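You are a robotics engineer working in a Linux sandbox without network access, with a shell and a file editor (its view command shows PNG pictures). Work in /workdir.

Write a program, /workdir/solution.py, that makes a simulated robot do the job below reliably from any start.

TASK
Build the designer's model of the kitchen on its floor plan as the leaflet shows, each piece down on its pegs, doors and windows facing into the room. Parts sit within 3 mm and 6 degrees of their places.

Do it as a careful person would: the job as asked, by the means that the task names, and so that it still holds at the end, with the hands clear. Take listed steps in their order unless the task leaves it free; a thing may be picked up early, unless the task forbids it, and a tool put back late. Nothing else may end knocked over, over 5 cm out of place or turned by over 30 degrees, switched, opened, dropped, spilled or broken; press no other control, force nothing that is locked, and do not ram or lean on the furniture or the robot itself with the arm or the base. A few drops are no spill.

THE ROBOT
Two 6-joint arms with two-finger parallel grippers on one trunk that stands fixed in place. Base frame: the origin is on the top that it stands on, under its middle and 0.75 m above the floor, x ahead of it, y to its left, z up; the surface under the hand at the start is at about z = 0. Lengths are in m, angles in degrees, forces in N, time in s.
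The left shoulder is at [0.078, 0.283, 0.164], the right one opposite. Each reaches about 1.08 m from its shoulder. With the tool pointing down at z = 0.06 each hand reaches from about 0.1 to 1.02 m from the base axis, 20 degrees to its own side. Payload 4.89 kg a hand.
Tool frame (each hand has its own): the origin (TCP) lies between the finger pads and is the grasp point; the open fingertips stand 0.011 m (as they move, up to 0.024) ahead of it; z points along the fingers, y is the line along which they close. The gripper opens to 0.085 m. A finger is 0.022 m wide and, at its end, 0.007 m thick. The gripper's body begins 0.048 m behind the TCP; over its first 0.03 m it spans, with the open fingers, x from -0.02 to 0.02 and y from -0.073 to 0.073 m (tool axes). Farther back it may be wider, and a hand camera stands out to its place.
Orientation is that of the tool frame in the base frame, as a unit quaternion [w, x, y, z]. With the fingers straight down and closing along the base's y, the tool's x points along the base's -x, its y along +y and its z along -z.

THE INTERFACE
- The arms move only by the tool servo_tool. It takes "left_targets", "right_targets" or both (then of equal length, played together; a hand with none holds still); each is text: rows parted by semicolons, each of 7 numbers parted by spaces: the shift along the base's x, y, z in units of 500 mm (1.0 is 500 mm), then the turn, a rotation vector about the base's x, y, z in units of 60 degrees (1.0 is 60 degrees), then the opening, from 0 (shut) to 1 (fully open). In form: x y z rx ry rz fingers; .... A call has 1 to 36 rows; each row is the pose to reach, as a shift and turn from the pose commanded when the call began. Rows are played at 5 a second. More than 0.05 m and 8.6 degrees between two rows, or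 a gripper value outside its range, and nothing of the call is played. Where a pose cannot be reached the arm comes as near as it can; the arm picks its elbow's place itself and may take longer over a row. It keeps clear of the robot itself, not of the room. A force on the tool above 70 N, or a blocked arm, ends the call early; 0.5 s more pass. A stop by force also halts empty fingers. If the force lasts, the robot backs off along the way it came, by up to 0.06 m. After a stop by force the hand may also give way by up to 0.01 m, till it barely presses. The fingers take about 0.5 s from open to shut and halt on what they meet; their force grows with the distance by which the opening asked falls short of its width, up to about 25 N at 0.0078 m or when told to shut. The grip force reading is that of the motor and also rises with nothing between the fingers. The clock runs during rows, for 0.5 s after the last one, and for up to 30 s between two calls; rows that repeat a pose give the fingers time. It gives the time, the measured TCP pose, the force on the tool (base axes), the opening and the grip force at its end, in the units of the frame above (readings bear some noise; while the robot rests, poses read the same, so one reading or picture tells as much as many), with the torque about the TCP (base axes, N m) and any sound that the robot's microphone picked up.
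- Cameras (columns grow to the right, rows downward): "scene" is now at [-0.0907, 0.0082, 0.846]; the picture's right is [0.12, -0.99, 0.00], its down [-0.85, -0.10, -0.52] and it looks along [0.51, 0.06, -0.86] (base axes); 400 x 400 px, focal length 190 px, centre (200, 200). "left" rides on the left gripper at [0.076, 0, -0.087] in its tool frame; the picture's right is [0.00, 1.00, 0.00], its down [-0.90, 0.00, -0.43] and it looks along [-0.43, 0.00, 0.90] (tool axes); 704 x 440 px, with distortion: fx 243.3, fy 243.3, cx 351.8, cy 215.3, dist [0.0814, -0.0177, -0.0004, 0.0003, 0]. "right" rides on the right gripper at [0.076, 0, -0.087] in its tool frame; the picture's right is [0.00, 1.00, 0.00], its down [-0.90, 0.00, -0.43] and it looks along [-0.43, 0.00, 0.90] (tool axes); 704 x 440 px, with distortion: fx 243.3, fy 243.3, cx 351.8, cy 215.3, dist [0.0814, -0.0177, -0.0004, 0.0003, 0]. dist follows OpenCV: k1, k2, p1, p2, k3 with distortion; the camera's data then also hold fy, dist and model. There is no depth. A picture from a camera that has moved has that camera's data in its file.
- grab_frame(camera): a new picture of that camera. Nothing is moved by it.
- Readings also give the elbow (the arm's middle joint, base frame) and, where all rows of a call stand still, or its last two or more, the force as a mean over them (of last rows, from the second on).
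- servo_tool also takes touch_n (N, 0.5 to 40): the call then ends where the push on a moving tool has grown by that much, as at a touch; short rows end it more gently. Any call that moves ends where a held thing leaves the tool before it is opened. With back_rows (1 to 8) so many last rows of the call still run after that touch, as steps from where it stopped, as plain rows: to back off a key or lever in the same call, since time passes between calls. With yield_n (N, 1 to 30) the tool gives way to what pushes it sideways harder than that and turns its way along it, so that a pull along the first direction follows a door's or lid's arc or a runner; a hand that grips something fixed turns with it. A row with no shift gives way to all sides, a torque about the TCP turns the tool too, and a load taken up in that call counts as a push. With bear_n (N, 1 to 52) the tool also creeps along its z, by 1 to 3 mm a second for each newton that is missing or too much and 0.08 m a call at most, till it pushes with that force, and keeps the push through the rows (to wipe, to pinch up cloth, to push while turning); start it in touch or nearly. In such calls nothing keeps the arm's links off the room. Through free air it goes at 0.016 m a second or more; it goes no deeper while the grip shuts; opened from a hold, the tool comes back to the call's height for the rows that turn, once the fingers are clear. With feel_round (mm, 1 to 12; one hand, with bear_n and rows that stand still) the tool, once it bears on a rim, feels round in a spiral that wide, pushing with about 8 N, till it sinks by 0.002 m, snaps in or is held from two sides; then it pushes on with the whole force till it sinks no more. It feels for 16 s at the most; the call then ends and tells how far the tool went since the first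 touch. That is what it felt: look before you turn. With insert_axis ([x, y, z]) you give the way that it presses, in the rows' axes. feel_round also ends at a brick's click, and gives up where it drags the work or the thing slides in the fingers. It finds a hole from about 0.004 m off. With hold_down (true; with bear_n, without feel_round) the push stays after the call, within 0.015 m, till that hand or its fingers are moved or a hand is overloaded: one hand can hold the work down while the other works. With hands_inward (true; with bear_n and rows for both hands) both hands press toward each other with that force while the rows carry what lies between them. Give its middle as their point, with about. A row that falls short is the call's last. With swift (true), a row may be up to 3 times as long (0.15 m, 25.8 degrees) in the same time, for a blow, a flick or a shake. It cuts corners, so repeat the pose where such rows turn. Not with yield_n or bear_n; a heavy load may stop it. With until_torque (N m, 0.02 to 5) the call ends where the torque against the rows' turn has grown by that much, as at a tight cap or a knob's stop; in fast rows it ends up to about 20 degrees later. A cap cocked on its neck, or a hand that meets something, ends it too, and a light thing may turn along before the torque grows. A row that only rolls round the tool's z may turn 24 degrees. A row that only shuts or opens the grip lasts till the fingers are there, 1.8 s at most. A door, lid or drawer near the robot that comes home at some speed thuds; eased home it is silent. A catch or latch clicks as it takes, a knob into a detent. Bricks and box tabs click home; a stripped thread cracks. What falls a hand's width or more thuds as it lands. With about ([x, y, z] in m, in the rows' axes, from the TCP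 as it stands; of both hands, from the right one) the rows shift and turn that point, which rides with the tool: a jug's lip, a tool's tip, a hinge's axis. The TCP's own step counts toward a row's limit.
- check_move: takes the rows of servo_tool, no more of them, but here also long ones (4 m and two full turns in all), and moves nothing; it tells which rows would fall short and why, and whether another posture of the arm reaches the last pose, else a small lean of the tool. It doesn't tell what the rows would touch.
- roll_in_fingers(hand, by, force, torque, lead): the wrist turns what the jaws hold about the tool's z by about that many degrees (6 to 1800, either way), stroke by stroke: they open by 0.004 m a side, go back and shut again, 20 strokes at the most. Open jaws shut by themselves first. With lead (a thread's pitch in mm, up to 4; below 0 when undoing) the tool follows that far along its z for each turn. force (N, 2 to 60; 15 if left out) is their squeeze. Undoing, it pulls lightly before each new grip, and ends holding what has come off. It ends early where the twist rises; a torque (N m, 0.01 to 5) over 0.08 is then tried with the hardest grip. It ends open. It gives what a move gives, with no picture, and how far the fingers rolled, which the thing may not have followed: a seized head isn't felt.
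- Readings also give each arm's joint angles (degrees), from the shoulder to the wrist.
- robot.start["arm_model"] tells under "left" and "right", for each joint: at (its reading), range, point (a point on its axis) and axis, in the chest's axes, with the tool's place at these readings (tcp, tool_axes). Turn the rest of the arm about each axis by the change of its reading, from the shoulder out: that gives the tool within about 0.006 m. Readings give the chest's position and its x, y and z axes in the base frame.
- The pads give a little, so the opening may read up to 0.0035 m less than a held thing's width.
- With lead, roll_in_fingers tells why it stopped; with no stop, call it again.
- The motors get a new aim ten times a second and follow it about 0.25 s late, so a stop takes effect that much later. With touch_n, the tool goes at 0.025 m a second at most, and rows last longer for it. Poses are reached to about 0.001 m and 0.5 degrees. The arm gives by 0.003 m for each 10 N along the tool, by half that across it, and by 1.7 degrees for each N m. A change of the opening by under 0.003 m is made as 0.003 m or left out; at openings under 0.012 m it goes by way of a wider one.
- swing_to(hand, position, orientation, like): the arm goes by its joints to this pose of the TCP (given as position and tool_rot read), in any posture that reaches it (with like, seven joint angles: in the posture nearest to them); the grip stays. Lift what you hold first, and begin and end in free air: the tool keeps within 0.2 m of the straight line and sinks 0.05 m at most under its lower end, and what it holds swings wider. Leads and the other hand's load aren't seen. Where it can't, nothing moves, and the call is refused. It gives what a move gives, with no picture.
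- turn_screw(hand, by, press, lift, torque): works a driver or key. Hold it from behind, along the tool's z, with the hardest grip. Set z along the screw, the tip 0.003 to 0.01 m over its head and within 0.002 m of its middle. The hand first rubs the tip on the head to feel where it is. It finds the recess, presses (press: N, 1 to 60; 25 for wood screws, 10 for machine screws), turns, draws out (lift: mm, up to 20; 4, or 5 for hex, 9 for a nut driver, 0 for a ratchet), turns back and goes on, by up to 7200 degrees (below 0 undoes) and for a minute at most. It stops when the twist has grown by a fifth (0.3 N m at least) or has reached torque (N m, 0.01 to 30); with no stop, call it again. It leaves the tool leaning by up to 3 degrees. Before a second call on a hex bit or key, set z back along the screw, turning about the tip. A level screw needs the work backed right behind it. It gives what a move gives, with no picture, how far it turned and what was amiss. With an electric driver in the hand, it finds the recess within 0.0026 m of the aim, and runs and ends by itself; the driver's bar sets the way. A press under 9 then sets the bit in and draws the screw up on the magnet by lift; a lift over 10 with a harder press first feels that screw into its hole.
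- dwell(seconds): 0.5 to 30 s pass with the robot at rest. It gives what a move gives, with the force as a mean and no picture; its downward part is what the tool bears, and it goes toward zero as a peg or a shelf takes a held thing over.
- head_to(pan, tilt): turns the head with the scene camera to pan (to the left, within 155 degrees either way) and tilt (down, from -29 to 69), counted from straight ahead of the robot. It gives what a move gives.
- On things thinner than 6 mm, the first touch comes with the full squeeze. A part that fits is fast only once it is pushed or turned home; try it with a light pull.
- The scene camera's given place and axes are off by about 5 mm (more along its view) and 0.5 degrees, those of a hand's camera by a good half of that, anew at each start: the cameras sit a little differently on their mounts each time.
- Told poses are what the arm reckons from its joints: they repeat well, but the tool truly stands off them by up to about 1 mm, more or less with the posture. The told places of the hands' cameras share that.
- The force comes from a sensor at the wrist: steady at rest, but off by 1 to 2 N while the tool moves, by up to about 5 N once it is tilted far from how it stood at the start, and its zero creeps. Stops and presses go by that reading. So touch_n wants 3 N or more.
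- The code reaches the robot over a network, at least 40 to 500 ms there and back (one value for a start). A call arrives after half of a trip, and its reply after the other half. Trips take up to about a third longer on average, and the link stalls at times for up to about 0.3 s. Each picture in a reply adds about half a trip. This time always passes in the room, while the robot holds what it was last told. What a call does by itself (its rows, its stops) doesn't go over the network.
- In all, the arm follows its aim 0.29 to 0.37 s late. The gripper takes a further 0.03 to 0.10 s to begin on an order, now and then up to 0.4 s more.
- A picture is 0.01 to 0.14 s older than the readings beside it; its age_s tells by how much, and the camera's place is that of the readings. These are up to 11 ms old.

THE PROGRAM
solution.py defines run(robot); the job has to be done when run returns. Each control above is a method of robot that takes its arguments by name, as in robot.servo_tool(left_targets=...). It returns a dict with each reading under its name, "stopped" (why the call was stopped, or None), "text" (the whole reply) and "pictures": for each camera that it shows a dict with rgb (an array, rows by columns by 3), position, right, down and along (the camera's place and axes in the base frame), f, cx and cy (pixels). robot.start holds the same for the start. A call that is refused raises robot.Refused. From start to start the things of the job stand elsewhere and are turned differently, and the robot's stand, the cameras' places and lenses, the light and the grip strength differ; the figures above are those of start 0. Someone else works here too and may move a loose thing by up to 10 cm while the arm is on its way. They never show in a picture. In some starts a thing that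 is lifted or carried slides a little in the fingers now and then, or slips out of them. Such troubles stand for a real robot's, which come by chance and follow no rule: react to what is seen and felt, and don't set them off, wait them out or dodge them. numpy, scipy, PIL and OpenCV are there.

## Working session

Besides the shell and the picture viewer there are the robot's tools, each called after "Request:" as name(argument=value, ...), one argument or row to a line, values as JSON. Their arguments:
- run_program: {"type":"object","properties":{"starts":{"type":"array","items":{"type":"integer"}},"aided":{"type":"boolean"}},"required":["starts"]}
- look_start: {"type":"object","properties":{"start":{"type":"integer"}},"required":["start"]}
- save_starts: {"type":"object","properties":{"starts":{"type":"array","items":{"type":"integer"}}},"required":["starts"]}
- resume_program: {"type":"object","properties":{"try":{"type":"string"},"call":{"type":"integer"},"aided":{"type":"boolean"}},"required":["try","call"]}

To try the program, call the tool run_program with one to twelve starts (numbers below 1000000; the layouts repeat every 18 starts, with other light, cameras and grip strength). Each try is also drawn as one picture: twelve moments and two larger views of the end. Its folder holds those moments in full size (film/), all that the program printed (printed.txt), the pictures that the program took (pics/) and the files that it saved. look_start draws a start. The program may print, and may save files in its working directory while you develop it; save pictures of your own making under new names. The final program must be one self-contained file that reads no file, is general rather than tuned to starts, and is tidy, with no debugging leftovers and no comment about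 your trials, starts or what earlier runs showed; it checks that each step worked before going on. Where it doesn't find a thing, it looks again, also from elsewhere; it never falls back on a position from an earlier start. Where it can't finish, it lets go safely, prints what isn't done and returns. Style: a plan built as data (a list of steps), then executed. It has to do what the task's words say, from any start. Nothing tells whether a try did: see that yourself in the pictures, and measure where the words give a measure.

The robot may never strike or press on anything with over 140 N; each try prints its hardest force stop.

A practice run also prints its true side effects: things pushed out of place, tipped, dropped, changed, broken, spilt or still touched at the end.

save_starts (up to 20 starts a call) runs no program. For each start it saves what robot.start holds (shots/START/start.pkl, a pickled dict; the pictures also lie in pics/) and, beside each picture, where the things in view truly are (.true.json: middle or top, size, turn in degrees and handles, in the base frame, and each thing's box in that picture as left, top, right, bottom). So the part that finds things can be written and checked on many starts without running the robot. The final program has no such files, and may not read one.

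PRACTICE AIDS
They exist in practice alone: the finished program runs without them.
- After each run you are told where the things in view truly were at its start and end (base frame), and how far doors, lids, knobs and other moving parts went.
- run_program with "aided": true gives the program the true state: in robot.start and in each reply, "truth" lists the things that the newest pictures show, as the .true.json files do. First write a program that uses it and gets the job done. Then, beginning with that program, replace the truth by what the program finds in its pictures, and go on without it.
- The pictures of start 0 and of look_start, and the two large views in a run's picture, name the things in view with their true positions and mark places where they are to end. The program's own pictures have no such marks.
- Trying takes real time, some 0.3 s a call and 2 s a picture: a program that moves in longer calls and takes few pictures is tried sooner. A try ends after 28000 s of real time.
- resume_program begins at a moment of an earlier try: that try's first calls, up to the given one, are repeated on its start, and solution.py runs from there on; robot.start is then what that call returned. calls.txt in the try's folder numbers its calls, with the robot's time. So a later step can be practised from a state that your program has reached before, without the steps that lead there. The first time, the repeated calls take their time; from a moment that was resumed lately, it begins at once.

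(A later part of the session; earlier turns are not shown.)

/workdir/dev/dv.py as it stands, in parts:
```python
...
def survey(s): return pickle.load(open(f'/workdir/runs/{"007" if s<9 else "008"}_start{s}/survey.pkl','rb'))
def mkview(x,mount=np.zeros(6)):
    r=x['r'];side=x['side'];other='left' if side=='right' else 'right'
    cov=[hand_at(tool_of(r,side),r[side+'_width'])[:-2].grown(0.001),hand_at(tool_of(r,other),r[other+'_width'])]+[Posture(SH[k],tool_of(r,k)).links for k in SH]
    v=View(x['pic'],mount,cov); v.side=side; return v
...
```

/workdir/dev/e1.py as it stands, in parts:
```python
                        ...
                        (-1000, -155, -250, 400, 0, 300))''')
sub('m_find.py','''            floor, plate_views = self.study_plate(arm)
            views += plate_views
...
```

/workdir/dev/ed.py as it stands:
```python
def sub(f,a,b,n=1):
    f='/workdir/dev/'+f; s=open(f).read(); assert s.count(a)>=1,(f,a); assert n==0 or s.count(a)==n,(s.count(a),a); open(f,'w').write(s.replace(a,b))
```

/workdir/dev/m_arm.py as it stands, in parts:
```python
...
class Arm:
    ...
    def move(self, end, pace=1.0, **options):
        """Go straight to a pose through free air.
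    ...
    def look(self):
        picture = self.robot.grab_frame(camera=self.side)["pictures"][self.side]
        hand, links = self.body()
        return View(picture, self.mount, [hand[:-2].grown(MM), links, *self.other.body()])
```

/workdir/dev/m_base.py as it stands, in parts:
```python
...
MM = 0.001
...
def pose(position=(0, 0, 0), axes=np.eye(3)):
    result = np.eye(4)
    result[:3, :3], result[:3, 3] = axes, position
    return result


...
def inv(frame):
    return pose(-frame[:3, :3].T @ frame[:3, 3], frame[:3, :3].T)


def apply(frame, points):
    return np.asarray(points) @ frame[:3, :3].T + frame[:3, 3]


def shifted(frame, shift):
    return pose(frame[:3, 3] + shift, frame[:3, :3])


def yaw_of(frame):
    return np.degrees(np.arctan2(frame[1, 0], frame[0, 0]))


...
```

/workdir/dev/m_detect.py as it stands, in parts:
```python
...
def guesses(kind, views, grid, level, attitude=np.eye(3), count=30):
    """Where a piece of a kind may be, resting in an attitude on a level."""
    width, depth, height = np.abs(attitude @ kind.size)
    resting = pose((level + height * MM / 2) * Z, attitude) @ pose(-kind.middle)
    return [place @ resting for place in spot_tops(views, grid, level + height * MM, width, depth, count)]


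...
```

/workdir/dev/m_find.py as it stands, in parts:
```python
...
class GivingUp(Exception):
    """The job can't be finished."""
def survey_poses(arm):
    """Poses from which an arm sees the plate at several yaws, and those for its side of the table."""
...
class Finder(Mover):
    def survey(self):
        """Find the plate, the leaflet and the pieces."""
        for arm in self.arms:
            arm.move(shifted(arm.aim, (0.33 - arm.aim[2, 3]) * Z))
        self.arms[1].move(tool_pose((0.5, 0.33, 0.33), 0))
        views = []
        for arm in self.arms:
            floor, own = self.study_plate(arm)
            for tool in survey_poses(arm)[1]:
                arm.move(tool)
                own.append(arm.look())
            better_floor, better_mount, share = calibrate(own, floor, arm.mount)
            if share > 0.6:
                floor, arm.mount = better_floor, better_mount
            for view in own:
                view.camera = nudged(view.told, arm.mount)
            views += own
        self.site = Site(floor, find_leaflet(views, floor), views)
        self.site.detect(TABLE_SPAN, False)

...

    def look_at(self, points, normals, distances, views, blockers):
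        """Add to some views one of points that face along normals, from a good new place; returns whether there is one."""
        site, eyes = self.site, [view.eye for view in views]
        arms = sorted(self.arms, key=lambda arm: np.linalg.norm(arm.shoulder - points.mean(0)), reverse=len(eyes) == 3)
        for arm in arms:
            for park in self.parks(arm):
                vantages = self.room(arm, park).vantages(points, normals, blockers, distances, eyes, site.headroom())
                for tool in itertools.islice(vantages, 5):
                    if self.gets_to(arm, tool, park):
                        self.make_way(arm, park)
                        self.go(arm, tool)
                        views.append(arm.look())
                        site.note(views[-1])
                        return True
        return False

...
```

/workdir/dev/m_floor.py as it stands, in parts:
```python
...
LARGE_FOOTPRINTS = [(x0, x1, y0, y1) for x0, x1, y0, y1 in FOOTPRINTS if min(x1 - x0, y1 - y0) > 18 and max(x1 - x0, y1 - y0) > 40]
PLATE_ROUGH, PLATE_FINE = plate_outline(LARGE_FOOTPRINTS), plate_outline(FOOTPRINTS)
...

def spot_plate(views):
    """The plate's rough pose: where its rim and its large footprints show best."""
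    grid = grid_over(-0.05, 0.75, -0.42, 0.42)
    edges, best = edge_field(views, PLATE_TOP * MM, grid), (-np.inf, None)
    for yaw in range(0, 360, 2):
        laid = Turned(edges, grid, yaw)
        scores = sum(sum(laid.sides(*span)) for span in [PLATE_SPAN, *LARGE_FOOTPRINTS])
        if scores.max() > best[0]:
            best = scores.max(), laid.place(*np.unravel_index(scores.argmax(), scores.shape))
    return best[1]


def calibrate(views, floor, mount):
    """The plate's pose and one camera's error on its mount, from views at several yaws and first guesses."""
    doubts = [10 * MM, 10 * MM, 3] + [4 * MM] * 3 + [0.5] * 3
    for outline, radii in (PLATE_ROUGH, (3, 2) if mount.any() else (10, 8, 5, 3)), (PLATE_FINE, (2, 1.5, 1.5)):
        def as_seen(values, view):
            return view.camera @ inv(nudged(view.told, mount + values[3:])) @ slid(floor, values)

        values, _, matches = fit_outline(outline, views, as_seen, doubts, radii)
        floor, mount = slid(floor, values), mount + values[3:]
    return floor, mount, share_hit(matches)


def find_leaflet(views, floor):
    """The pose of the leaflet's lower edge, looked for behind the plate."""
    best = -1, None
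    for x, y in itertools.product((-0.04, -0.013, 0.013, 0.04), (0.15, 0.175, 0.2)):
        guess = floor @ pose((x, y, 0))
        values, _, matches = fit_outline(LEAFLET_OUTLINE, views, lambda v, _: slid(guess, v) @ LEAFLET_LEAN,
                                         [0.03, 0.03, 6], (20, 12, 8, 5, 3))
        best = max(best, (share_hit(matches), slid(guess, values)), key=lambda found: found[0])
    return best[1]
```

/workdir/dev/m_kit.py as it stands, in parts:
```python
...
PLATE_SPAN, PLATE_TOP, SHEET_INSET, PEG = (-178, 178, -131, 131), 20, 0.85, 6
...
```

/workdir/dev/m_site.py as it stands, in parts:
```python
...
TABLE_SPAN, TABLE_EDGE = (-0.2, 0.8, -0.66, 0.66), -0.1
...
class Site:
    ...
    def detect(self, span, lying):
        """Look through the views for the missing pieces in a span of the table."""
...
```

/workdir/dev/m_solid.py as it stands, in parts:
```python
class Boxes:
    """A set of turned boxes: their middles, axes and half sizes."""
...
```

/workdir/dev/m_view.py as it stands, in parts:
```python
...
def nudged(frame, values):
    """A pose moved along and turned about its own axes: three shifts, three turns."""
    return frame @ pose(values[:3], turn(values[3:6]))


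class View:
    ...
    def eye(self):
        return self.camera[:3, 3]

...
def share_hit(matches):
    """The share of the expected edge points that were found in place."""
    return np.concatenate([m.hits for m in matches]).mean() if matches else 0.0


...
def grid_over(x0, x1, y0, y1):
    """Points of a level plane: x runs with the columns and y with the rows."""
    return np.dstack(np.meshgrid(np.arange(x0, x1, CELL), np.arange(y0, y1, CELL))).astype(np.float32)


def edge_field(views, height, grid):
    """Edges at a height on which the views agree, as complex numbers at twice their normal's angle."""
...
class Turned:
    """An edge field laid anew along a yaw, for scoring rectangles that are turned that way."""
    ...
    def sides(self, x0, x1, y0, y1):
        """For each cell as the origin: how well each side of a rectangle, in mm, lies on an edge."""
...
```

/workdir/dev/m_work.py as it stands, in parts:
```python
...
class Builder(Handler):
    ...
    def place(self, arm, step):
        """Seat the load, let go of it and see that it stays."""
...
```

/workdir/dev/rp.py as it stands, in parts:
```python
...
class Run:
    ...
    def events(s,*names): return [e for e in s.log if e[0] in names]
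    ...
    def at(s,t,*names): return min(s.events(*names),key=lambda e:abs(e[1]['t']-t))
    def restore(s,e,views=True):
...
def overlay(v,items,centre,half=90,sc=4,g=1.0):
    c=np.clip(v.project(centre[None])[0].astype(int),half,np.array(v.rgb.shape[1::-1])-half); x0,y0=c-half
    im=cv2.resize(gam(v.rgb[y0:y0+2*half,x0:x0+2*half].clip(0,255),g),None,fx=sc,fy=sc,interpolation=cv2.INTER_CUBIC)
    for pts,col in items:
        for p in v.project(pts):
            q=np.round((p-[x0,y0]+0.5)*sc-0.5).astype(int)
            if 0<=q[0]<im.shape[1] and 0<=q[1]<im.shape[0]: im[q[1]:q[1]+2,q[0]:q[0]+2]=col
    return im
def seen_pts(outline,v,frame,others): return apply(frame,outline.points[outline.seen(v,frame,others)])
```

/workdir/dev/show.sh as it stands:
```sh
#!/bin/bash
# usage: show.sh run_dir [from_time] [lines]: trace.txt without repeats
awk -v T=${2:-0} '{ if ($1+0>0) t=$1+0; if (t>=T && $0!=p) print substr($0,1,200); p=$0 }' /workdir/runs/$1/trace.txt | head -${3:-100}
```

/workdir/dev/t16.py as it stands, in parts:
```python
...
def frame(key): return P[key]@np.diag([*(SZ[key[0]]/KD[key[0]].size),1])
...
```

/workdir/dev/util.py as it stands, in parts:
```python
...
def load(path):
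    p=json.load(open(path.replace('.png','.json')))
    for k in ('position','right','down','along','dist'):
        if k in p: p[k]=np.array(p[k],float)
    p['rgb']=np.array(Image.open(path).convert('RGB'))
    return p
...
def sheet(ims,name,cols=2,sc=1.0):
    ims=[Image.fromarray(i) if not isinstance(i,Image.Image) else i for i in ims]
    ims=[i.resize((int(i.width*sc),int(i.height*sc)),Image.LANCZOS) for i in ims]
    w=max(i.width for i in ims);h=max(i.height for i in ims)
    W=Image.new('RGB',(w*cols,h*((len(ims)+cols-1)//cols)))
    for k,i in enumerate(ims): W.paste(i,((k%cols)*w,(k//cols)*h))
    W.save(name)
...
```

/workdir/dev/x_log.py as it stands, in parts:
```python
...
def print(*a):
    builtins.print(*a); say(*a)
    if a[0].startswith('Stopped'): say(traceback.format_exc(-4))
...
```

View /workdir/o.png

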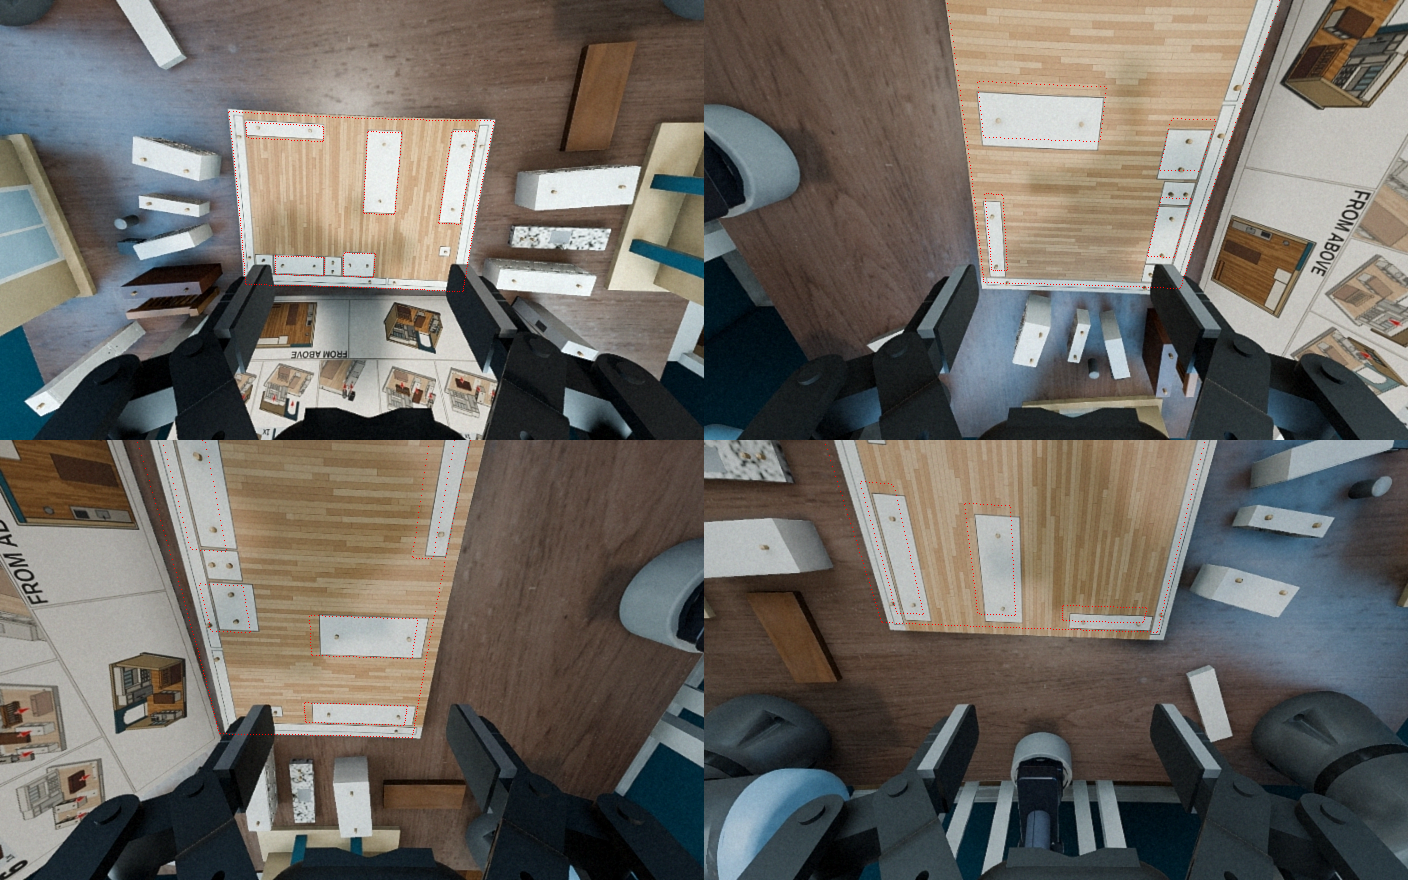

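```bash
cd /workdir && (cd dev; python - <<'E'
from ed import sub
sub('m_floor.py','''def calibrate(views, floor, mount):
    """The plate's pose and one camera's error on its mount, from views at several yaws and first guesses."""
    doubts = [10 * MM, 10 * MM, 3] + [4 * MM] * 3 + [0.5] * 3
    for outline, radii in (PLATE_ROUGH, (3, 2) if mount.any() else (10, 8, 5, 3)), (PLATE_FINE, (2, 1.5, 1.5)):
''','''Calibration = collections.namedtuple("Calibration", "share floor mount")


def calibrate(views, floor, mount, first_radii):
    """The plate's pose and one camera's error on its mount, from views at several yaws and first guesses."""
    doubts = [10 * MM, 10 * MM, 3] + [4 * MM] * 3 + [0.5] * 3
    for outline, radii in (PLATE_ROUGH, first_radii), (PLATE_FINE, (2, 1.5, 1.5)):
''')
sub('m_floor.py','''    return floor, mount, share_hit(matches)

''','''    return Calibration(share_hit(matches), floor, mount)


def find_plate(views):
    """The best calibration from one camera's views, starting from several guesses at its error."""
    found = []
    for shift in sorted(itertools.product((0, -7 * MM, 7 * MM), repeat=2), key=np.linalg.norm):
        mount = np.r_[shift, 0, 0, 0, 0]
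        for view in views:
            view.camera = nudged(view.told, mount)
        found.append(calibrate(views, spot_plate(views), mount, (10, 8, 8, 5, 3)))
        if found[-1].share > 0.93:
            break
    return max(found, key=lambda calibration: calibration.share)

''')
s=open('m_find.py').read()
i=s.index("            floor, own = self.study_plate(arm)"); j=s.index("    def look_at(")
s=s[:i]+'''            first, own = self.study_plate(arm)
            for tool in survey_poses(arm)[1]:
                arm.move(tool)
                own.append(arm.look())
            second = calibrate(own, first.floor, first.mount, (3, 2))
            _, floor, arm.mount = second if second.share > first.share - 0.1 else first
            for view in own:
                view.camera = nudged(view.told, arm.mount)
            views += own
        self.site = Site(floor, find_leaflet(views, floor), views)
        self.site.detect(TABLE_SPAN, False)

    def study_plate(self, arm):
        """Look at the plate from several yaws, which also tells how the arm's camera sits on its mount."""
        for shift, enough in ((0, 0, 0), 0.88), ((0.03, 0, 0.05), 0.82), ((-0.03, 0, 0.09), 0.7):
            views = []
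            for tool in survey_poses(arm)[0]:
                arm.move(shifted(tool, shift))
                views.append(arm.look())
            calibration = find_plate(views)
            if calibration.share > enough:
                return calibration, views
        raise GivingUp("the floor plan can't be found")

'''+s[j:]
open('m_find.py','w').write(s)
E
); cat > dev/u9.py <<'E'
from dv import *
import dv
rng=np.random.default_rng(int(sys.argv[1])); n=[0]; _c=calibrate
def c(*a): n[0]+=1; return _c(*a)
dv.calibrate=c
for s in range(int(sys.argv[1]),18,2):
    o=survey(s); out=[]
    for side in 'right','left':
        V=[mkview(x) for x in o if x['side']==side][:4]; ref=find_plate(V); T=[nudged(v.told,ref.mount) for v in V]
        for k in range(2):
            m=rng.normal(size=6)*[.006,.006,.008,.5,.5,.5]
            for v,t in zip(V,T): v.told=t@inv(nudged(np.eye(4),m))
            n[0]=0; t0=time.time(); r=find_plate(V)
            out.append('%.2f %.2f n%d m%.0f e%.1f'%(ref.share,r.share,n[0],np.linalg.norm(m[:3])/MM,np.linalg.norm(r.floor[:3,3]-ref.floor[:3,3])/MM))
    print(s,*out,'%.1fs'%((time.time()-t0)/n[0]),sep=' | ',flush=True)
E
python dev/u9.py 0 > /tmp/a & python dev/u9.py 1 >/tmp/b; wait; cat /tmp/a /tmp/b
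```

```text
Still running in the background as job /tmp/bash_jobs.1000/4dd10215df7f (pid 3674).
```

```bash
cd /workdir && grep -n "PICK microwave" runs/027_start22/trace.txt; dev/show.sh 027_start22 $(grep -m1 "PICK microwave" runs/027_start22/trace.txt | awk '{print $1}') 60
```

```text
151: 1562 PICK microwave right [0.57,-0.38,0.01] w28 o44 contact [-0.0,0.0,9.0] lean 0 merit 0.98
 1562 face microwave True looks 1
 1562 PICK microwave right [0.57,-0.38,0.01] w28 o44 contact [-0.0,0.0,9.0] lean 0 merit 0.98
 1572   over 0.84 true-est [-0.1,-0.3,0.5] -0
 1590   watch False
 1590   sight 0.85 0.36/0.36/22 SLID 1.00/1.00/24 at [-3.9,-0.1,14.4][0.1,2.7,-0.1] slid [-3.3,0.0,-5.6][0.0,2.4,0.0] sd1.1 true [-0.3,-0.9,-1.5] -0
 1594   sight 0.84 1.00/1.00/24 at [-0.4,-0.0,7.4][-0.2,0.5,-0.0] slid [-3.6,0.0,-6.4][-0.0,2.7,-0.0] sd0.7 true [-0.5,-0.5,-2.2] -0
 1603   push True [0.0,0.1,-0.1] -0.3 [-0.4,-0.1,-0.1] -0.1 [0.1,0.1,0.5] 0.1 [-1.2,0.0,6.5] 2.8
 1603   sight 0.83 1.00/1.00/24 at [-0.4,-0.1,1.4][-0.0,0.3,-0.0] slid [-3.9,0.0,-6.5][-0.0,2.8,-0.0] sd0.7 true [-0.6,-0.6,-1.4] -0
 1644   stands microwave False 0.20/0.21/254 [-0.2,1.1,0.3][0.2,-0.1,-0.5] looks 3 true [0.6,-8.5,3.5] 1
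 1644 The microwave isn't down on its pegs.
 1666 detect [0.14,0.58,-0.02,0.42] missing ['microwave'] [('windo', 94, '[0.342,-0.438,0.063]', '[0.0,0.0,1.0]'), ('patio', 92, '[0.339,-0.388,0.07]', '[0.0,0.0,1.0]'), ('micro', 62, '[0.361,0.046,0.
 1688 examine microwave False 0.63 -> 0.39 [0.38,0.05,0.04] true-est [-20.1,133.7,45.3] -90
 1704 examine microwave False 0.61 -> 0.37 [0.26,0.22,0.03] true-est [104.7,-35.2,52.5] -179
 1721 examine microwave False 0.56 -> 0.53 [0.45,0.19,0.03] true-est [-88.4,-6.8,50.4] 167
 1745 detect [0.14,0.58,-0.02,0.42] missing ['microwave'] [('windo', 94, '[0.342,-0.438,0.063]', '[0.0,0.0,1.0]'), ('patio', 92, '[0.339,-0.388,0.07]', '[0.0,0.0,1.0]'), ('micro', 52, '[0.244,0.038,0.
 1745 detect [-0.2,0.8,-0.66,0.66] missing ['microwave'] [('windo', 94, '[0.342,-0.438,0.063]', '[0.0,0.0,1.0]'), ('patio', 92, '[0.339,-0.388,0.07]', '[0.0,0.0,1.0]'), ('micro', 58, '[0.42,0.049,0.02
 1788 examine microwave False 0.59 -> 0.52 [0.4,0.06,0.03] true-est [-42.2,125.2,53.5] -179
 1838 detect [-0.22,0.22,-0.52,-0.08] missing ['microwave'] [('windo', 94, '[0.342,-0.438,0.063]', '[0.0,0.0,1.0]'), ('patio', 92, '[0.339,-0.388,0.07]', '[0.0,0.0,1.0]'), ('micro', 53, '[-0.077,-0.14
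 1884 detect [-0.22,0.22,-0.52,-0.08] missing ['microwave'] [('windo', 94, '[0.342,-0.438,0.063]', '[0.0,0.0,1.0]'), ('patio', 92, '[0.339,-0.388,0.07]', '[0.0,0.0,1.0]')]
 1911 detect [-0.22,0.22,-0.37,0.07] missing ['microwave'] [('windo', 94, '[0.342,-0.438,0.063]', '[0.0,0.0,1.0]'), ('patio', 92, '[0.339,-0.388,0.07]', '[0.0,0.0,1.0]'), ('micro', 49, '[0.202,0.034,0
 1941 detect [-0.22,0.22,-0.37,0.07] missing ['microwave'] [('windo', 94, '[0.342,-0.438,0.063]', '[0.0,0.0,1.0]'), ('patio', 92, '[0.339,-0.388,0.07]', '[0.0,0.0,1.0]'), ('micro', 60, '[0.198,0.04,0.
 1961 examine microwave False 0.61 -> 0.23 [0.21,0.01,0.01] true-est None
 1987 detect [-0.12,0.32,-0.22,0.22] missing ['microwave'] [('windo', 94, '[0.342,-0.438,0.063]', '[0.0,0.0,1.0]'), ('patio', 92, '[0.339,-0.388,0.07]', '[0.0,0.0,1.0]'), ('micro', 53, '[0.302,-0.109,
 2019 detect [-0.12,0.32,-0.22,0.22] missing ['microwave'] [('windo', 94, '[0.342,-0.438,0.063]', '[0.0,0.0,1.0]'), ('patio', 92, '[0.339,-0.388,0.07]', '[0.0,0.0,1.0]'), ('micro', 53, '[0.241,0.1,0.0
 2076 detect [-0.07,0.37,-0.77,-0.33] missing ['microwave'] [('windo', 94, '[0.342,-0.438,0.063]', '[0.0,0.0,1.0]'), ('patio', 74, '[0.341,-0.386,0.07]', '[0.0,0.0,1.0]'), ('micro', 45, '[0.345,-0.353
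 2124 detect [-0.07,0.37,-0.77,-0.33] missing ['microwave'] [('windo', 91, '[0.342,-0.438,0.063]', '[0.0,0.0,1.0]'), ('patio', 62, '[0.342,-0.386,0.07]', '[0.0,0.0,1.0]'), ('micro', 43, '[0.369,-0.549
 2151 detect [-0.07,0.37,-0.52,-0.08] missing ['microwave'] [('windo', 91, '[0.342,-0.438,0.063]', '[0.0,0.0,1.0]'), ('patio', 75, '[0.339,-0.386,0.07]', '[0.0,0.0,1.0]')]
 2175 detect [-0.07,0.37,-0.52,-0.08] missing ['microwave'] [('windo', 91, '[0.342,-0.437,0.063]', '[0.0,0.0,1.0]'), ('patio', 76, '[0.339,-0.387,0.07]', '[0.0,0.0,1.0]')]
 2200 detect [-0.07,0.37,-0.37,0.07] missing ['microwave'] [('windo', 91, '[0.342,-0.437,0.063]', '[0.0,0.0,1.0]'), ('patio', 76, '[0.339,-0.387,0.07]', '[0.0,0.0,1.0]')]
 2225 detect [-0.07,0.37,-0.37,0.07] missing ['microwave'] [('windo', 91, '[0.342,-0.437,0.063]', '[0.0,0.0,1.0]'), ('patio', 76, '[0.339,-0.387,0.07]', '[0.0,0.0,1.0]')]
 2244 detect [0.38,0.82,0.38,0.82] missing ['microwave'] [('windo', 91, '[0.342,-0.437,0.063]', '[0.0,0.0,1.0]'), ('patio', 76, '[0.339,-0.387,0.07]', '[0.0,0.0,1.0]'), ('micro', 55, '[0.553,0.583,0.0
 2266 examine microwave False 0.56 -> 0.31 [0.55,0.58,0.01] true-est None
 2286 detect [0.38,0.82,0.38,0.82] missing ['microwave'] [('windo', 91, '[0.342,-0.437,0.063]', '[0.0,0.0,1.0]'), ('patio', 76, '[0.339,-0.387,0.07]', '[0.0,0.0,1.0]')]
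 2304 detect [0.48,0.92,-0.42,0.02] missing ['microwave'] [('windo', 91, '[0.342,-0.437,0.063]', '[0.0,0.0,1.0]'), ('patio', 76, '[0.339,-0.387,0.07]', '[0.0,0.0,1.0]')]
 2328 detect [0.48,0.92,-0.42,0.02] missing ['microwave'] [('windo', 91, '[0.342,-0.437,0.063]', '[0.0,0.0,1.0]'), ('patio', 76, '[0.339,-0.387,0.07]', '[0.0,0.0,1.0]')]
 2355 detect [0.48,0.92,-0.77,-0.33] missing ['microwave'] [('windo', 91, '[0.342,-0.437,0.063]', '[0.0,0.0,1.0]'), ('patio', 76, '[0.339,-0.387,0.07]', '[0.0,0.0,1.0]')]
 2380 detect [0.48,0.92,-0.77,-0.33] missing ['microwave'] [('windo', 91, '[0.342,-0.437,0.063]', '[0.0,0.0,1.0]'), ('patio', 76, '[0.339,-0.387,0.07]', '[0.0,0.0,1.0]')]
 2403 detect [0.43,0.87,0.08,0.52] missing ['microwave'] [('windo', 91, '[0.342,-0.437,0.063]', '[0.0,0.0,1.0]'), ('patio', 76, '[0.339,-0.387,0.07]', '[0.0,0.0,1.0]'), ('micro', 51, '[0.79,0.329,0.00
 2428 detect [0.43,0.87,0.08,0.52] missing ['microwave'] [('windo', 91, '[0.342,-0.437,0.063]', '[0.0,0.0,1.0]'), ('patio', 76, '[0.339,-0.387,0.07]', '[0.0,0.0,1.0]'), ('micro', 41, '[0.501,0.134,0.0
 2452 detect [0.13,0.57,-0.67,-0.23] missing ['microwave'] [('windo', 91, '[0.342,-0.438,0.063]', '[0.0,0.0,1.0]'), ('patio', 92, '[0.339,-0.388,0.07]', '[0.0,0.0,1.0]')]
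 2476 detect [0.13,0.57,-0.67,-0.23] missing ['microwave'] [('windo', 90, '[0.342,-0.438,0.063]', '[0.0,0.0,1.0]'), ('patio', 89, '[0.339,-0.388,0.07]', '[0.0,0.0,1.0]')]
 2501 detect [0.13,0.57,-0.82,-0.38] missing ['microwave'] [('windo', 90, '[0.342,-0.438,0.063]', '[0.0,0.0,1.0]'), ('patio', 89, '[0.339,-0.388,0.07]', '[0.0,0.0,1.0]')]
 2523 detect [0.13,0.57,-0.82,-0.38] missing ['microwave'] [('windo', 82, '[0.342,-0.438,0.063]', '[0.0,0.0,1.0]'), ('patio', 89, '[0.339,-0.388,0.07]', '[0.0,0.0,1.0]')]
 2549 detect [0.33,0.77,-0.82,-0.38] missing ['microwave'] [('windo', 82, '[0.342,-0.438,0.063]', '[0.0,0.0,1.0]'), ('patio', 89, '[0.339,-0.388,0.07]', '[0.0,0.0,1.0]')]
 2574 detect [0.33,0.77,-0.82,-0.38] missing ['microwave'] [('windo', 82, '[0.342,-0.438,0.063]', '[0.0,0.0,1.0]'), ('patio', 89, '[0.339,-0.388,0.07]', '[0.0,0.0,1.0]')]
 2594 detect [0.33,0.77,-0.27,0.17] missing ['microwave'] [('windo', 82, '[0.342,-0.438,0.063]', '[0.0,0.0,1.0]'), ('patio', 89, '[0.339,-0.388,0.07]', '[0.0,0.0,1.0]'), ('micro', 61, '[0.395,0.005,0.
 2624 examine microwave False 0.61 -> 0.48 [0.42,-0.02,0.03] true-est None
 2644 examine microwave False 0.55 -> 0.45 [0.36,0.04,0.04] true-est [1.4,147.1,47.4] -89
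 2678 detect [0.33,0.77,-0.27,0.17] missing ['microwave'] [('windo', 82, '[0.342,-0.438,0.063]', '[0.0,0.0,1.0]'), ('patio', 89, '[0.339,-0.388,0.07]', '[0.0,0.0,1.0]'), ('micro', 55, '[0.482,0.123,0.
 2702 examine microwave False 0.56 -> 0.33 [0.48,0.12,0.04] true-est [-120.2,63.9,44.9] -88
 2717 detect [0.33,0.77,-0.12,0.32] missing ['microwave'] [('windo', 82, '[0.342,-0.438,0.063]', '[0.0,0.0,1.0]'), ('patio', 89, '[0.339,-0.388,0.07]', '[0.0,0.0,1.0]'), ('micro', 49, '[0.425,-0.067,0
 2746 detect [0.33,0.77,-0.12,0.32] missing ['microwave'] [('windo', 82, '[0.342,-0.438,0.063]', '[0.0,0.0,1.0]'), ('patio', 89, '[0.339,-0.388,0.07]', '[0.0,0.0,1.0]')]
 2770 detect [0.13,0.57,0.38,0.82] missing ['microwave'] [('windo', 82, '[0.342,-0.438,0.063]', '[0.0,0.0,1.0]'), ('patio', 89, '[0.339,-0.388,0.07]', '[0.0,0.0,1.0]'), ('micro', 41, '[0.147,0.603,0.0
 2792 detect [0.13,0.57,0.38,0.82] missing ['microwave'] [('windo', 82, '[0.342,-0.438,0.063]', '[0.0,0.0,1.0]'), ('patio', 89, '[0.339,-0.388,0.07]', '[0.0,0.0,1.0]'), ('micro', 41, '[0.147,0.603,0.0
 2808 detect [0.08,0.52,-0.32,0.12] missing ['microwave'] [('windo', 82, '[0.342,-0.438,0.063]', '[0.0,0.0,1.0]'), ('patio', 89, '[0.339,-0.388,0.07]', '[0.0,0.0,1.0]'), ('micro', 59, '[0.225,0.066,0.
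 2849 examine microwave False 0.60 -> 0.61 [0.24,0.04,0.03] true-est None
 2868 examine microwave False 0.57 -> 0.34 [0.25,0.03,0.04] true-est None
 2900 detect [0.08,0.52,-0.32,0.12] missing ['microwave'] [('windo', 82, '[0.342,-0.438,0.063]', '[0.0,0.0,1.0]'), ('patio', 89, '[0.339,-0.388,0.07]', '[0.0,0.0,1.0]'), ('micro', 49, '[0.24,0.065,0.0
 2926 detect [0.53,0.97,-0.27,0.17] missing ['microwave'] [('windo', 82, '[0.342,-0.438,0.063]', '[0.0,0.0,1.0]'), ('patio', 89, '[0.339,-0.388,0.07]', '[0.0,0.0,1.0]'), ('micro', 41, '[0.893,0.018,0.
 2956 detect [0.53,0.97,-0.27,0.17] missing ['microwave'] [('windo', 82, '[0.342,-0.438,0.063]', '[0.0,0.0,1.0]'), ('patio', 89, '[0.339,-0.388,0.07]', '[0.0,0.0,1.0]'), ('micro', 41, '[0.893,0.018,0.
```

```bash
cd /workdir && cat /tmp/a /tmp/b; cat dev/m_detect.py; uptime
```

```text
0 | 0.99 0.99 n1 m5 e0.0 | 0.99 0.99 n3 m11 e0.0 | 0.99 0.99 n4 m17 e0.0 | 0.99 0.99 n1 m7 e0.0 | 11.8s
2 | 0.97 0.97 n1 m8 e0.0 | 0.97 0.97 n1 m6 e0.0 | 0.98 0.98 n2 m7 e0.0 | 0.98 0.98 n9 m10 e0.0 | 10.6s
4 | 0.98 0.98 n9 m14 e0.0 | 0.98 0.98 n4 m9 e0.0 | 0.98 0.98 n1 m16 e0.0 | 0.98 0.67 n9 m13 e9.4 | 9.4s
1 | 0.99 0.99 n3 m6 e0.0 | 0.99 0.99 n1 m6 e0.0 | 0.99 0.99 n1 m6 e0.0 | 0.99 0.99 n1 m5 e0.0 | 11.0s
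3 | 0.98 0.59 n9 m20 e14.0 | 0.98 0.59 n9 m15 e14.7 | 0.98 0.98 n4 m10 e0.0 | 0.98 0.98 n1 m6 e0.0 | 11.7s
5 | 0.99 0.99 n3 m7 e0.0 | 0.99 0.99 n1 m11 e0.0 | 0.98 0.98 n1 m8 e0.0 | 0.98 0.98 n1 m14 e0.0 | 11.0s
7 | 0.99 0.99 n1 m7 e0.0 | 0.99 0.99 n1 m7 e0.0 | 0.99 0.99 n3 m8 e0.0 | 0.99 0.99 n1 m6 e0.0 | 9.9s


# ----------------------------------------------------------------------------
# Finding the pieces
# ----------------------------------------------------------------------------

SURE_SHARE, LEAST_SHARE, FAINT_SHARE = 0.78, 0.68, 0.55
RACK_TOP, SLACK = 8 * MM, 0.5


@dataclass(eq=False)
class Piece:
    kind: Kind
    pose: np.ndarray
    share: float = 0.0       # how much of its outline the pictures bore out
    sure: bool = False       # whether it is known to be there
    level: bool = True       # whether it rests flat on the table or on its strip
    tumbled: bool = False    # whether it may have any side up
    faced: bool = False      # whether its pose is known to be the right one of those that look alike

    @property
    def solid(self):
        return self.kind.solid.at(self.pose)

    @property
    def middle(self):
        return apply(self.pose, self.kind.middle)

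    @property
    def up(self):
        """The axis of its own that points most nearly up."""
        axis = np.abs(self.pose[2, :3]).argmax()
        return np.sign(self.pose[2, axis]) * np.eye(3)[axis]

    @property
    def attitude(self):
        """Its axes if it rested flat, with that side up."""
        return turn(180 * X if self.up[2] < 0 else 90 * np.cross(self.up, Z))

    @property
    def rack(self):
        """The peg strip that it stands on, if any."""
        if not self.kind.racked or self.tumbled or self.pose[2, 3] < RACK_TOP / 2:
            return Boxes()
        x, y = (127, 26) if self.kind.size[0] > self.kind.size[1] else (26, 127)
        return Boxes.spanning((-x, x, -y, y, -RACK_TOP / MM, PEG)).at(self.pose)

    def overlaps(self, solid):
        return self.kind.blocks.at(self.pose).gap(solid) < -2.5 * MM

    def fits_among(self, pieces):
        return not any(self.overlaps(other.solid) or self.overlaps(other.rack.widened(-8 * MM)) for other in pieces)


def solid_of(pieces):
    return sum((piece.solid for piece in pieces), Boxes())


def spot_tops(views, grid, height, width, depth, count):
    """Likely poses of a level rectangle of a size in mm at a height."""
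    edges, found = edge_field(views, height, grid), []
    for yaw in np.arange(0, 180, 2 if max(width, depth) > 100 else 4):
        laid = Turned(edges, grid, yaw)
        sides = laid.sides(-width / 2, width / 2, -depth / 2, depth / 2)
        scores = sum(sides) / 8 + functools.reduce(np.minimum, sides) / 2
        rows, columns = np.nonzero((scores > 0.08) & (scores == cv2.dilate(scores, np.ones((5, 5)))))
        for k in np.argsort(-scores[rows, columns])[:count]:
            found.append((scores[rows[k], columns[k]], laid.place(rows[k], columns[k])))
    kept = []
    for _, place in sorted(found, key=lambda item: -item[0]):
        if len(kept) < count and all(np.linalg.norm(place[:2, 3] - other[:2, 3]) > 8 * MM for other in kept):
            kept.append(place)
    return kept


def guesses(kind, views, grid, level, attitude=np.eye(3), count=30):
    """Where a piece of a kind may be, resting in an attitude on a level."""
    width, depth, height = np.abs(attitude @ kind.size)
    resting = pose((level + height * MM / 2) * Z, attitude) @ pose(-kind.middle)
    return [place @ resting for place in spot_tops(views, grid, level + height * MM, width, depth, count)]


def with_variants(pieces):
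    """The pieces and, of those that aren't plain blocks, the lookalikes."""
    return [replace(piece, pose=frame) for piece in pieces
            for frame in (lookalikes(piece) if piece.kind.parts else [piece.pose])]


def span_round(point, reach):
    return np.repeat(point[:2], 2) + [-reach, reach, -reach, reach]


def nearest_views(views, point, count):
    showing = [view for view in views if view.shows(view.project(point[None]))[0]]
    return sorted(showing, key=lambda view: np.linalg.norm(view.eye - point))[:count]


def is_speckled(piece, views, others):
    face, spreads = Face(piece.kind, Z * np.sign(piece.pose[2, 2] + 0.5)), []
    for view in nearest_views(views, piece.middle, 3):
        colours, shown, _ = face.picture(piece.pose, view, others)
        if shown.mean() > 0.3:
            spreads.append(np.median(np.abs(band_passed(colours.mean(2), shown))[shown]))
    return bool(spreads) and np.median(spreads) > 0.018


def settle(piece):
    """Lay a piece flat on the table if it seems to be very nearly so."""
    up, height = piece.pose[:3, :3] @ piece.up, abs(piece.up @ piece.kind.half)
    if up[2] > np.cos(np.radians(3)) and abs(piece.middle[2] - height) < 2.5 * MM:
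        axes = turn(np.degrees(np.cross(up, Z))) @ piece.pose[:3, :3]
        piece.pose, piece.level = pose((*piece.middle[:2], height), axes) @ pose(-piece.kind.middle), True


def fit_loose(piece, views, others):
    """Move a piece to where the views show it, and rate the fit."""
    kind, upright = piece.kind, np.abs(piece.up)
    free = np.r_[1 - upright, upright] + 1e-3 if piece.level else 1
    fit = fit_pose(kind.outline, nearest_views(views, piece.middle, 7), piece.pose,
                   np.repeat([3 * MM, 4], 3) * free, (5, 3, 2, 1.5)[piece.level:], others, kind.middle, SLACK)
    piece.pose, piece.share = fit.pose, fit.merit
    if kind.speckled is not None and not piece.sure and is_speckled(piece, views, others) != kind.speckled:
        piece.share /= 2
    if not piece.level:
        settle(piece)


def choose_pieces(candidates, wanted, views, known, may_be):
    """The candidates that fit best and don't overlap, one for each wanted kind; and the rest, the best first."""
    chosen = []
    for _ in range(3):
        for piece in candidates:
            fit_loose(piece, views, known + solid_of(other for other in chosen if not piece.overlaps(other.solid)))
        candidates = [piece for piece in candidates if piece.share > 0.4 and may_be(piece)]
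        candidates.sort(key=lambda piece: -piece.share)
        chosen, open_kinds = [], list(wanted)
        for piece in candidates:
            if piece.share > LEAST_SHARE and piece.kind in open_kinds and piece.fits_among(chosen):
                chosen.append(piece)
                open_kinds.remove(piece.kind)
    return chosen, [piece for piece in candidates if piece not in chosen]


def has_moved(piece, view, others):
    """Whether a view shows that a piece isn't in its place, or shows it clearly better somewhere near."""
    def glance(frame, radii):
        return fit_pose(piece.kind.outline, [view], frame, (2 * MM, 2 * MM, MM, 0.2, 0.2, 2), radii, others,
                        piece.kind.middle)

    here = glance(piece.pose, (3, 2, 1.5))
    if here.count < 20 or here.even_share > SURE_SHARE:
        return False
    places = guesses(piece.kind, [view], grid_over(*span_round(piece.middle, 0.18)), piece.pose[2, 3], count=12)
    places = [place for place in places if piece.up[2] > 0 and not Piece(piece.kind, place).overlaps(others)]
    rivals = [glance(place, (4, 2.5, 1.5)) for place in places[:6]]
    return here.even_share < 0.4 or any(rival.merit > here.even_share + 0.1 for rival in rivals
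                                        if np.linalg.norm(rival.pose[:2, 3] - here.pose[:2, 3]) > 4 * MM)
 08:01:11 up  2:30,  0 users,  load average: 3.97, 3.54, 2.17
```

```bash
cd /workdir && kill -- -$(cat /tmp/bash_jobs.1000/4dd10215df7f/pid); env | grep -i thread; (cd dev; python - <<'E'
from ed import sub
s=open('m_floor.py').read()
i=s.index('def spot_plate'); j=s.index('Calibration =')
s=s[:i]+'''def spot_plate(views, yaws, rises):
    """The plate's rough pose, at one of some yaws and heights: where its rim and its large footprints show best."""
    grid, best = grid_over(-0.05, 0.75, -0.42, 0.42), (-np.inf, None)
    for rise in rises:
        edges = edge_field(views, PLATE_TOP * MM + rise, grid)
        for yaw in yaws:
            laid = Turned(edges, grid, yaw)
            scores = sum(sum(laid.sides(*span)) for span in [PLATE_SPAN, *LARGE_FOOTPRINTS])
            if scores.max() > best[0]:
                best = scores.max(), shifted(laid.place(*np.unravel_index(scores.argmax(), scores.shape)), rise * Z)
    return best[1]


'''+s[j:]
i=s.index('def find_plate'); j=s.index('def find_leaflet')
s=s[:i]+'''def find_plate(views):
    """Calibrate from scratch; where each view by itself shows the plate gives a first guess at the camera's error."""
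    rough = spot_plate(views, range(0, 360, 2), [0])
    seen = [spot_plate([view], yaw_of(rough) + np.arange(-3, 4), np.arange(-16, 17, 4) * MM) for view in views]
    slopes = np.vstack([np.column_stack([X, Y, -view.told[:3, :3]]) for view in views])
    x, y, *shift = np.linalg.lstsq(slopes, np.concatenate([frame[:3, 3] for frame in seen]), rcond=None)[0]
    starts = (rough, np.zeros(6)), (pose((x, y, 0), seen[0][:3, :3]), np.r_[shift, 0, 0, 0])
    return max((calibrate(views, *start, (10, 8, 5, 3)) for start in starts), key=lambda found: found.share)


'''+s[j:]
open('m_floor.py','w').write(s)
E
); sed -i "s/n%d //; s/r.share,n\[0\],/r.share,/; s/range(2):/range(4):/; s/\/n\[0\])/)/" dev/u9.py; export OMP_NUM_THREADS=1 OPENBLAS_NUM_THREADS=1; timeout 560 python dev/u9.py 0 > /tmp/a & timeout 560 python dev/u9.py 1 >/tmp/b; wait; cat /tmp/a /tmp/b | sed 's/| 0.9[0-9] 0.9[0-9] \(m[0-9]*\) e0.[01] /\1 /g'
```

```text
0 m5 m11 | 0.99 0.45 m17 e3.2 m7 m8 m6 m7 | 0.99 0.57 m10 e0.1 | 12.1s
2 | 0.97 0.49 m14 e3.3 | 0.97 0.56 m9 e0.1 m16 | 0.97 0.56 m13 e2.8 m16 | 0.98 0.61 m12 e1.8 m10 m10 | 16.8s
1 m6 m6 m6 m5 | 0.99 0.51 m20 e0.3 | 0.99 0.30 m15 e0.5 m10 m6 | 12.2s
3 m7 m11 m8 m14 m7 m7 m8 m6 | 16.5s
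```

```bash
cd /workdir && sed -i 's/v.told=t@inv/v.told=v.camera=t@inv/' dev/u9.py; export OMP_NUM_THREADS=1 OPENBLAS_NUM_THREADS=1; (timeout 900 python dev/u9.py 0 > /tmp/a &) ; cat > dev/u10.py <<'E'
from rp import *
R=Run('027_start22'); ims=[]
for t in 1590,1603:
    e=R.at(t,'sight_load'); b=R.restore(e,False); a=b.by['right']; v=R.view(e[1]['pic']); k=a.load.piece.kind
    nxt=[x for x in R.events('sight_load','push','stands') if x[1]['pic']>e[1]['pic']][0]
    ims.append(overlay(v,[(seen_pts(k.outline,v,a.tool@a.load.hold,Boxes()),(255,0,0))],apply(a.tool@a.load.hold,k.middle),60,5,0.6))
p=e[1]['pic']
for i in range(1,5):
    v=R.view(p+i); f=b.site.floor@b.step.pose
    ims.append(overlay(v,[(seen_pts(k.outline,v,f,Boxes()),(255,0,0))],apply(f,k.middle),60,5,0.6))
sheet(ims,'/workdir/o.png',3,0.8)
E
python dev/u10.py
```

```text
(no output)
```

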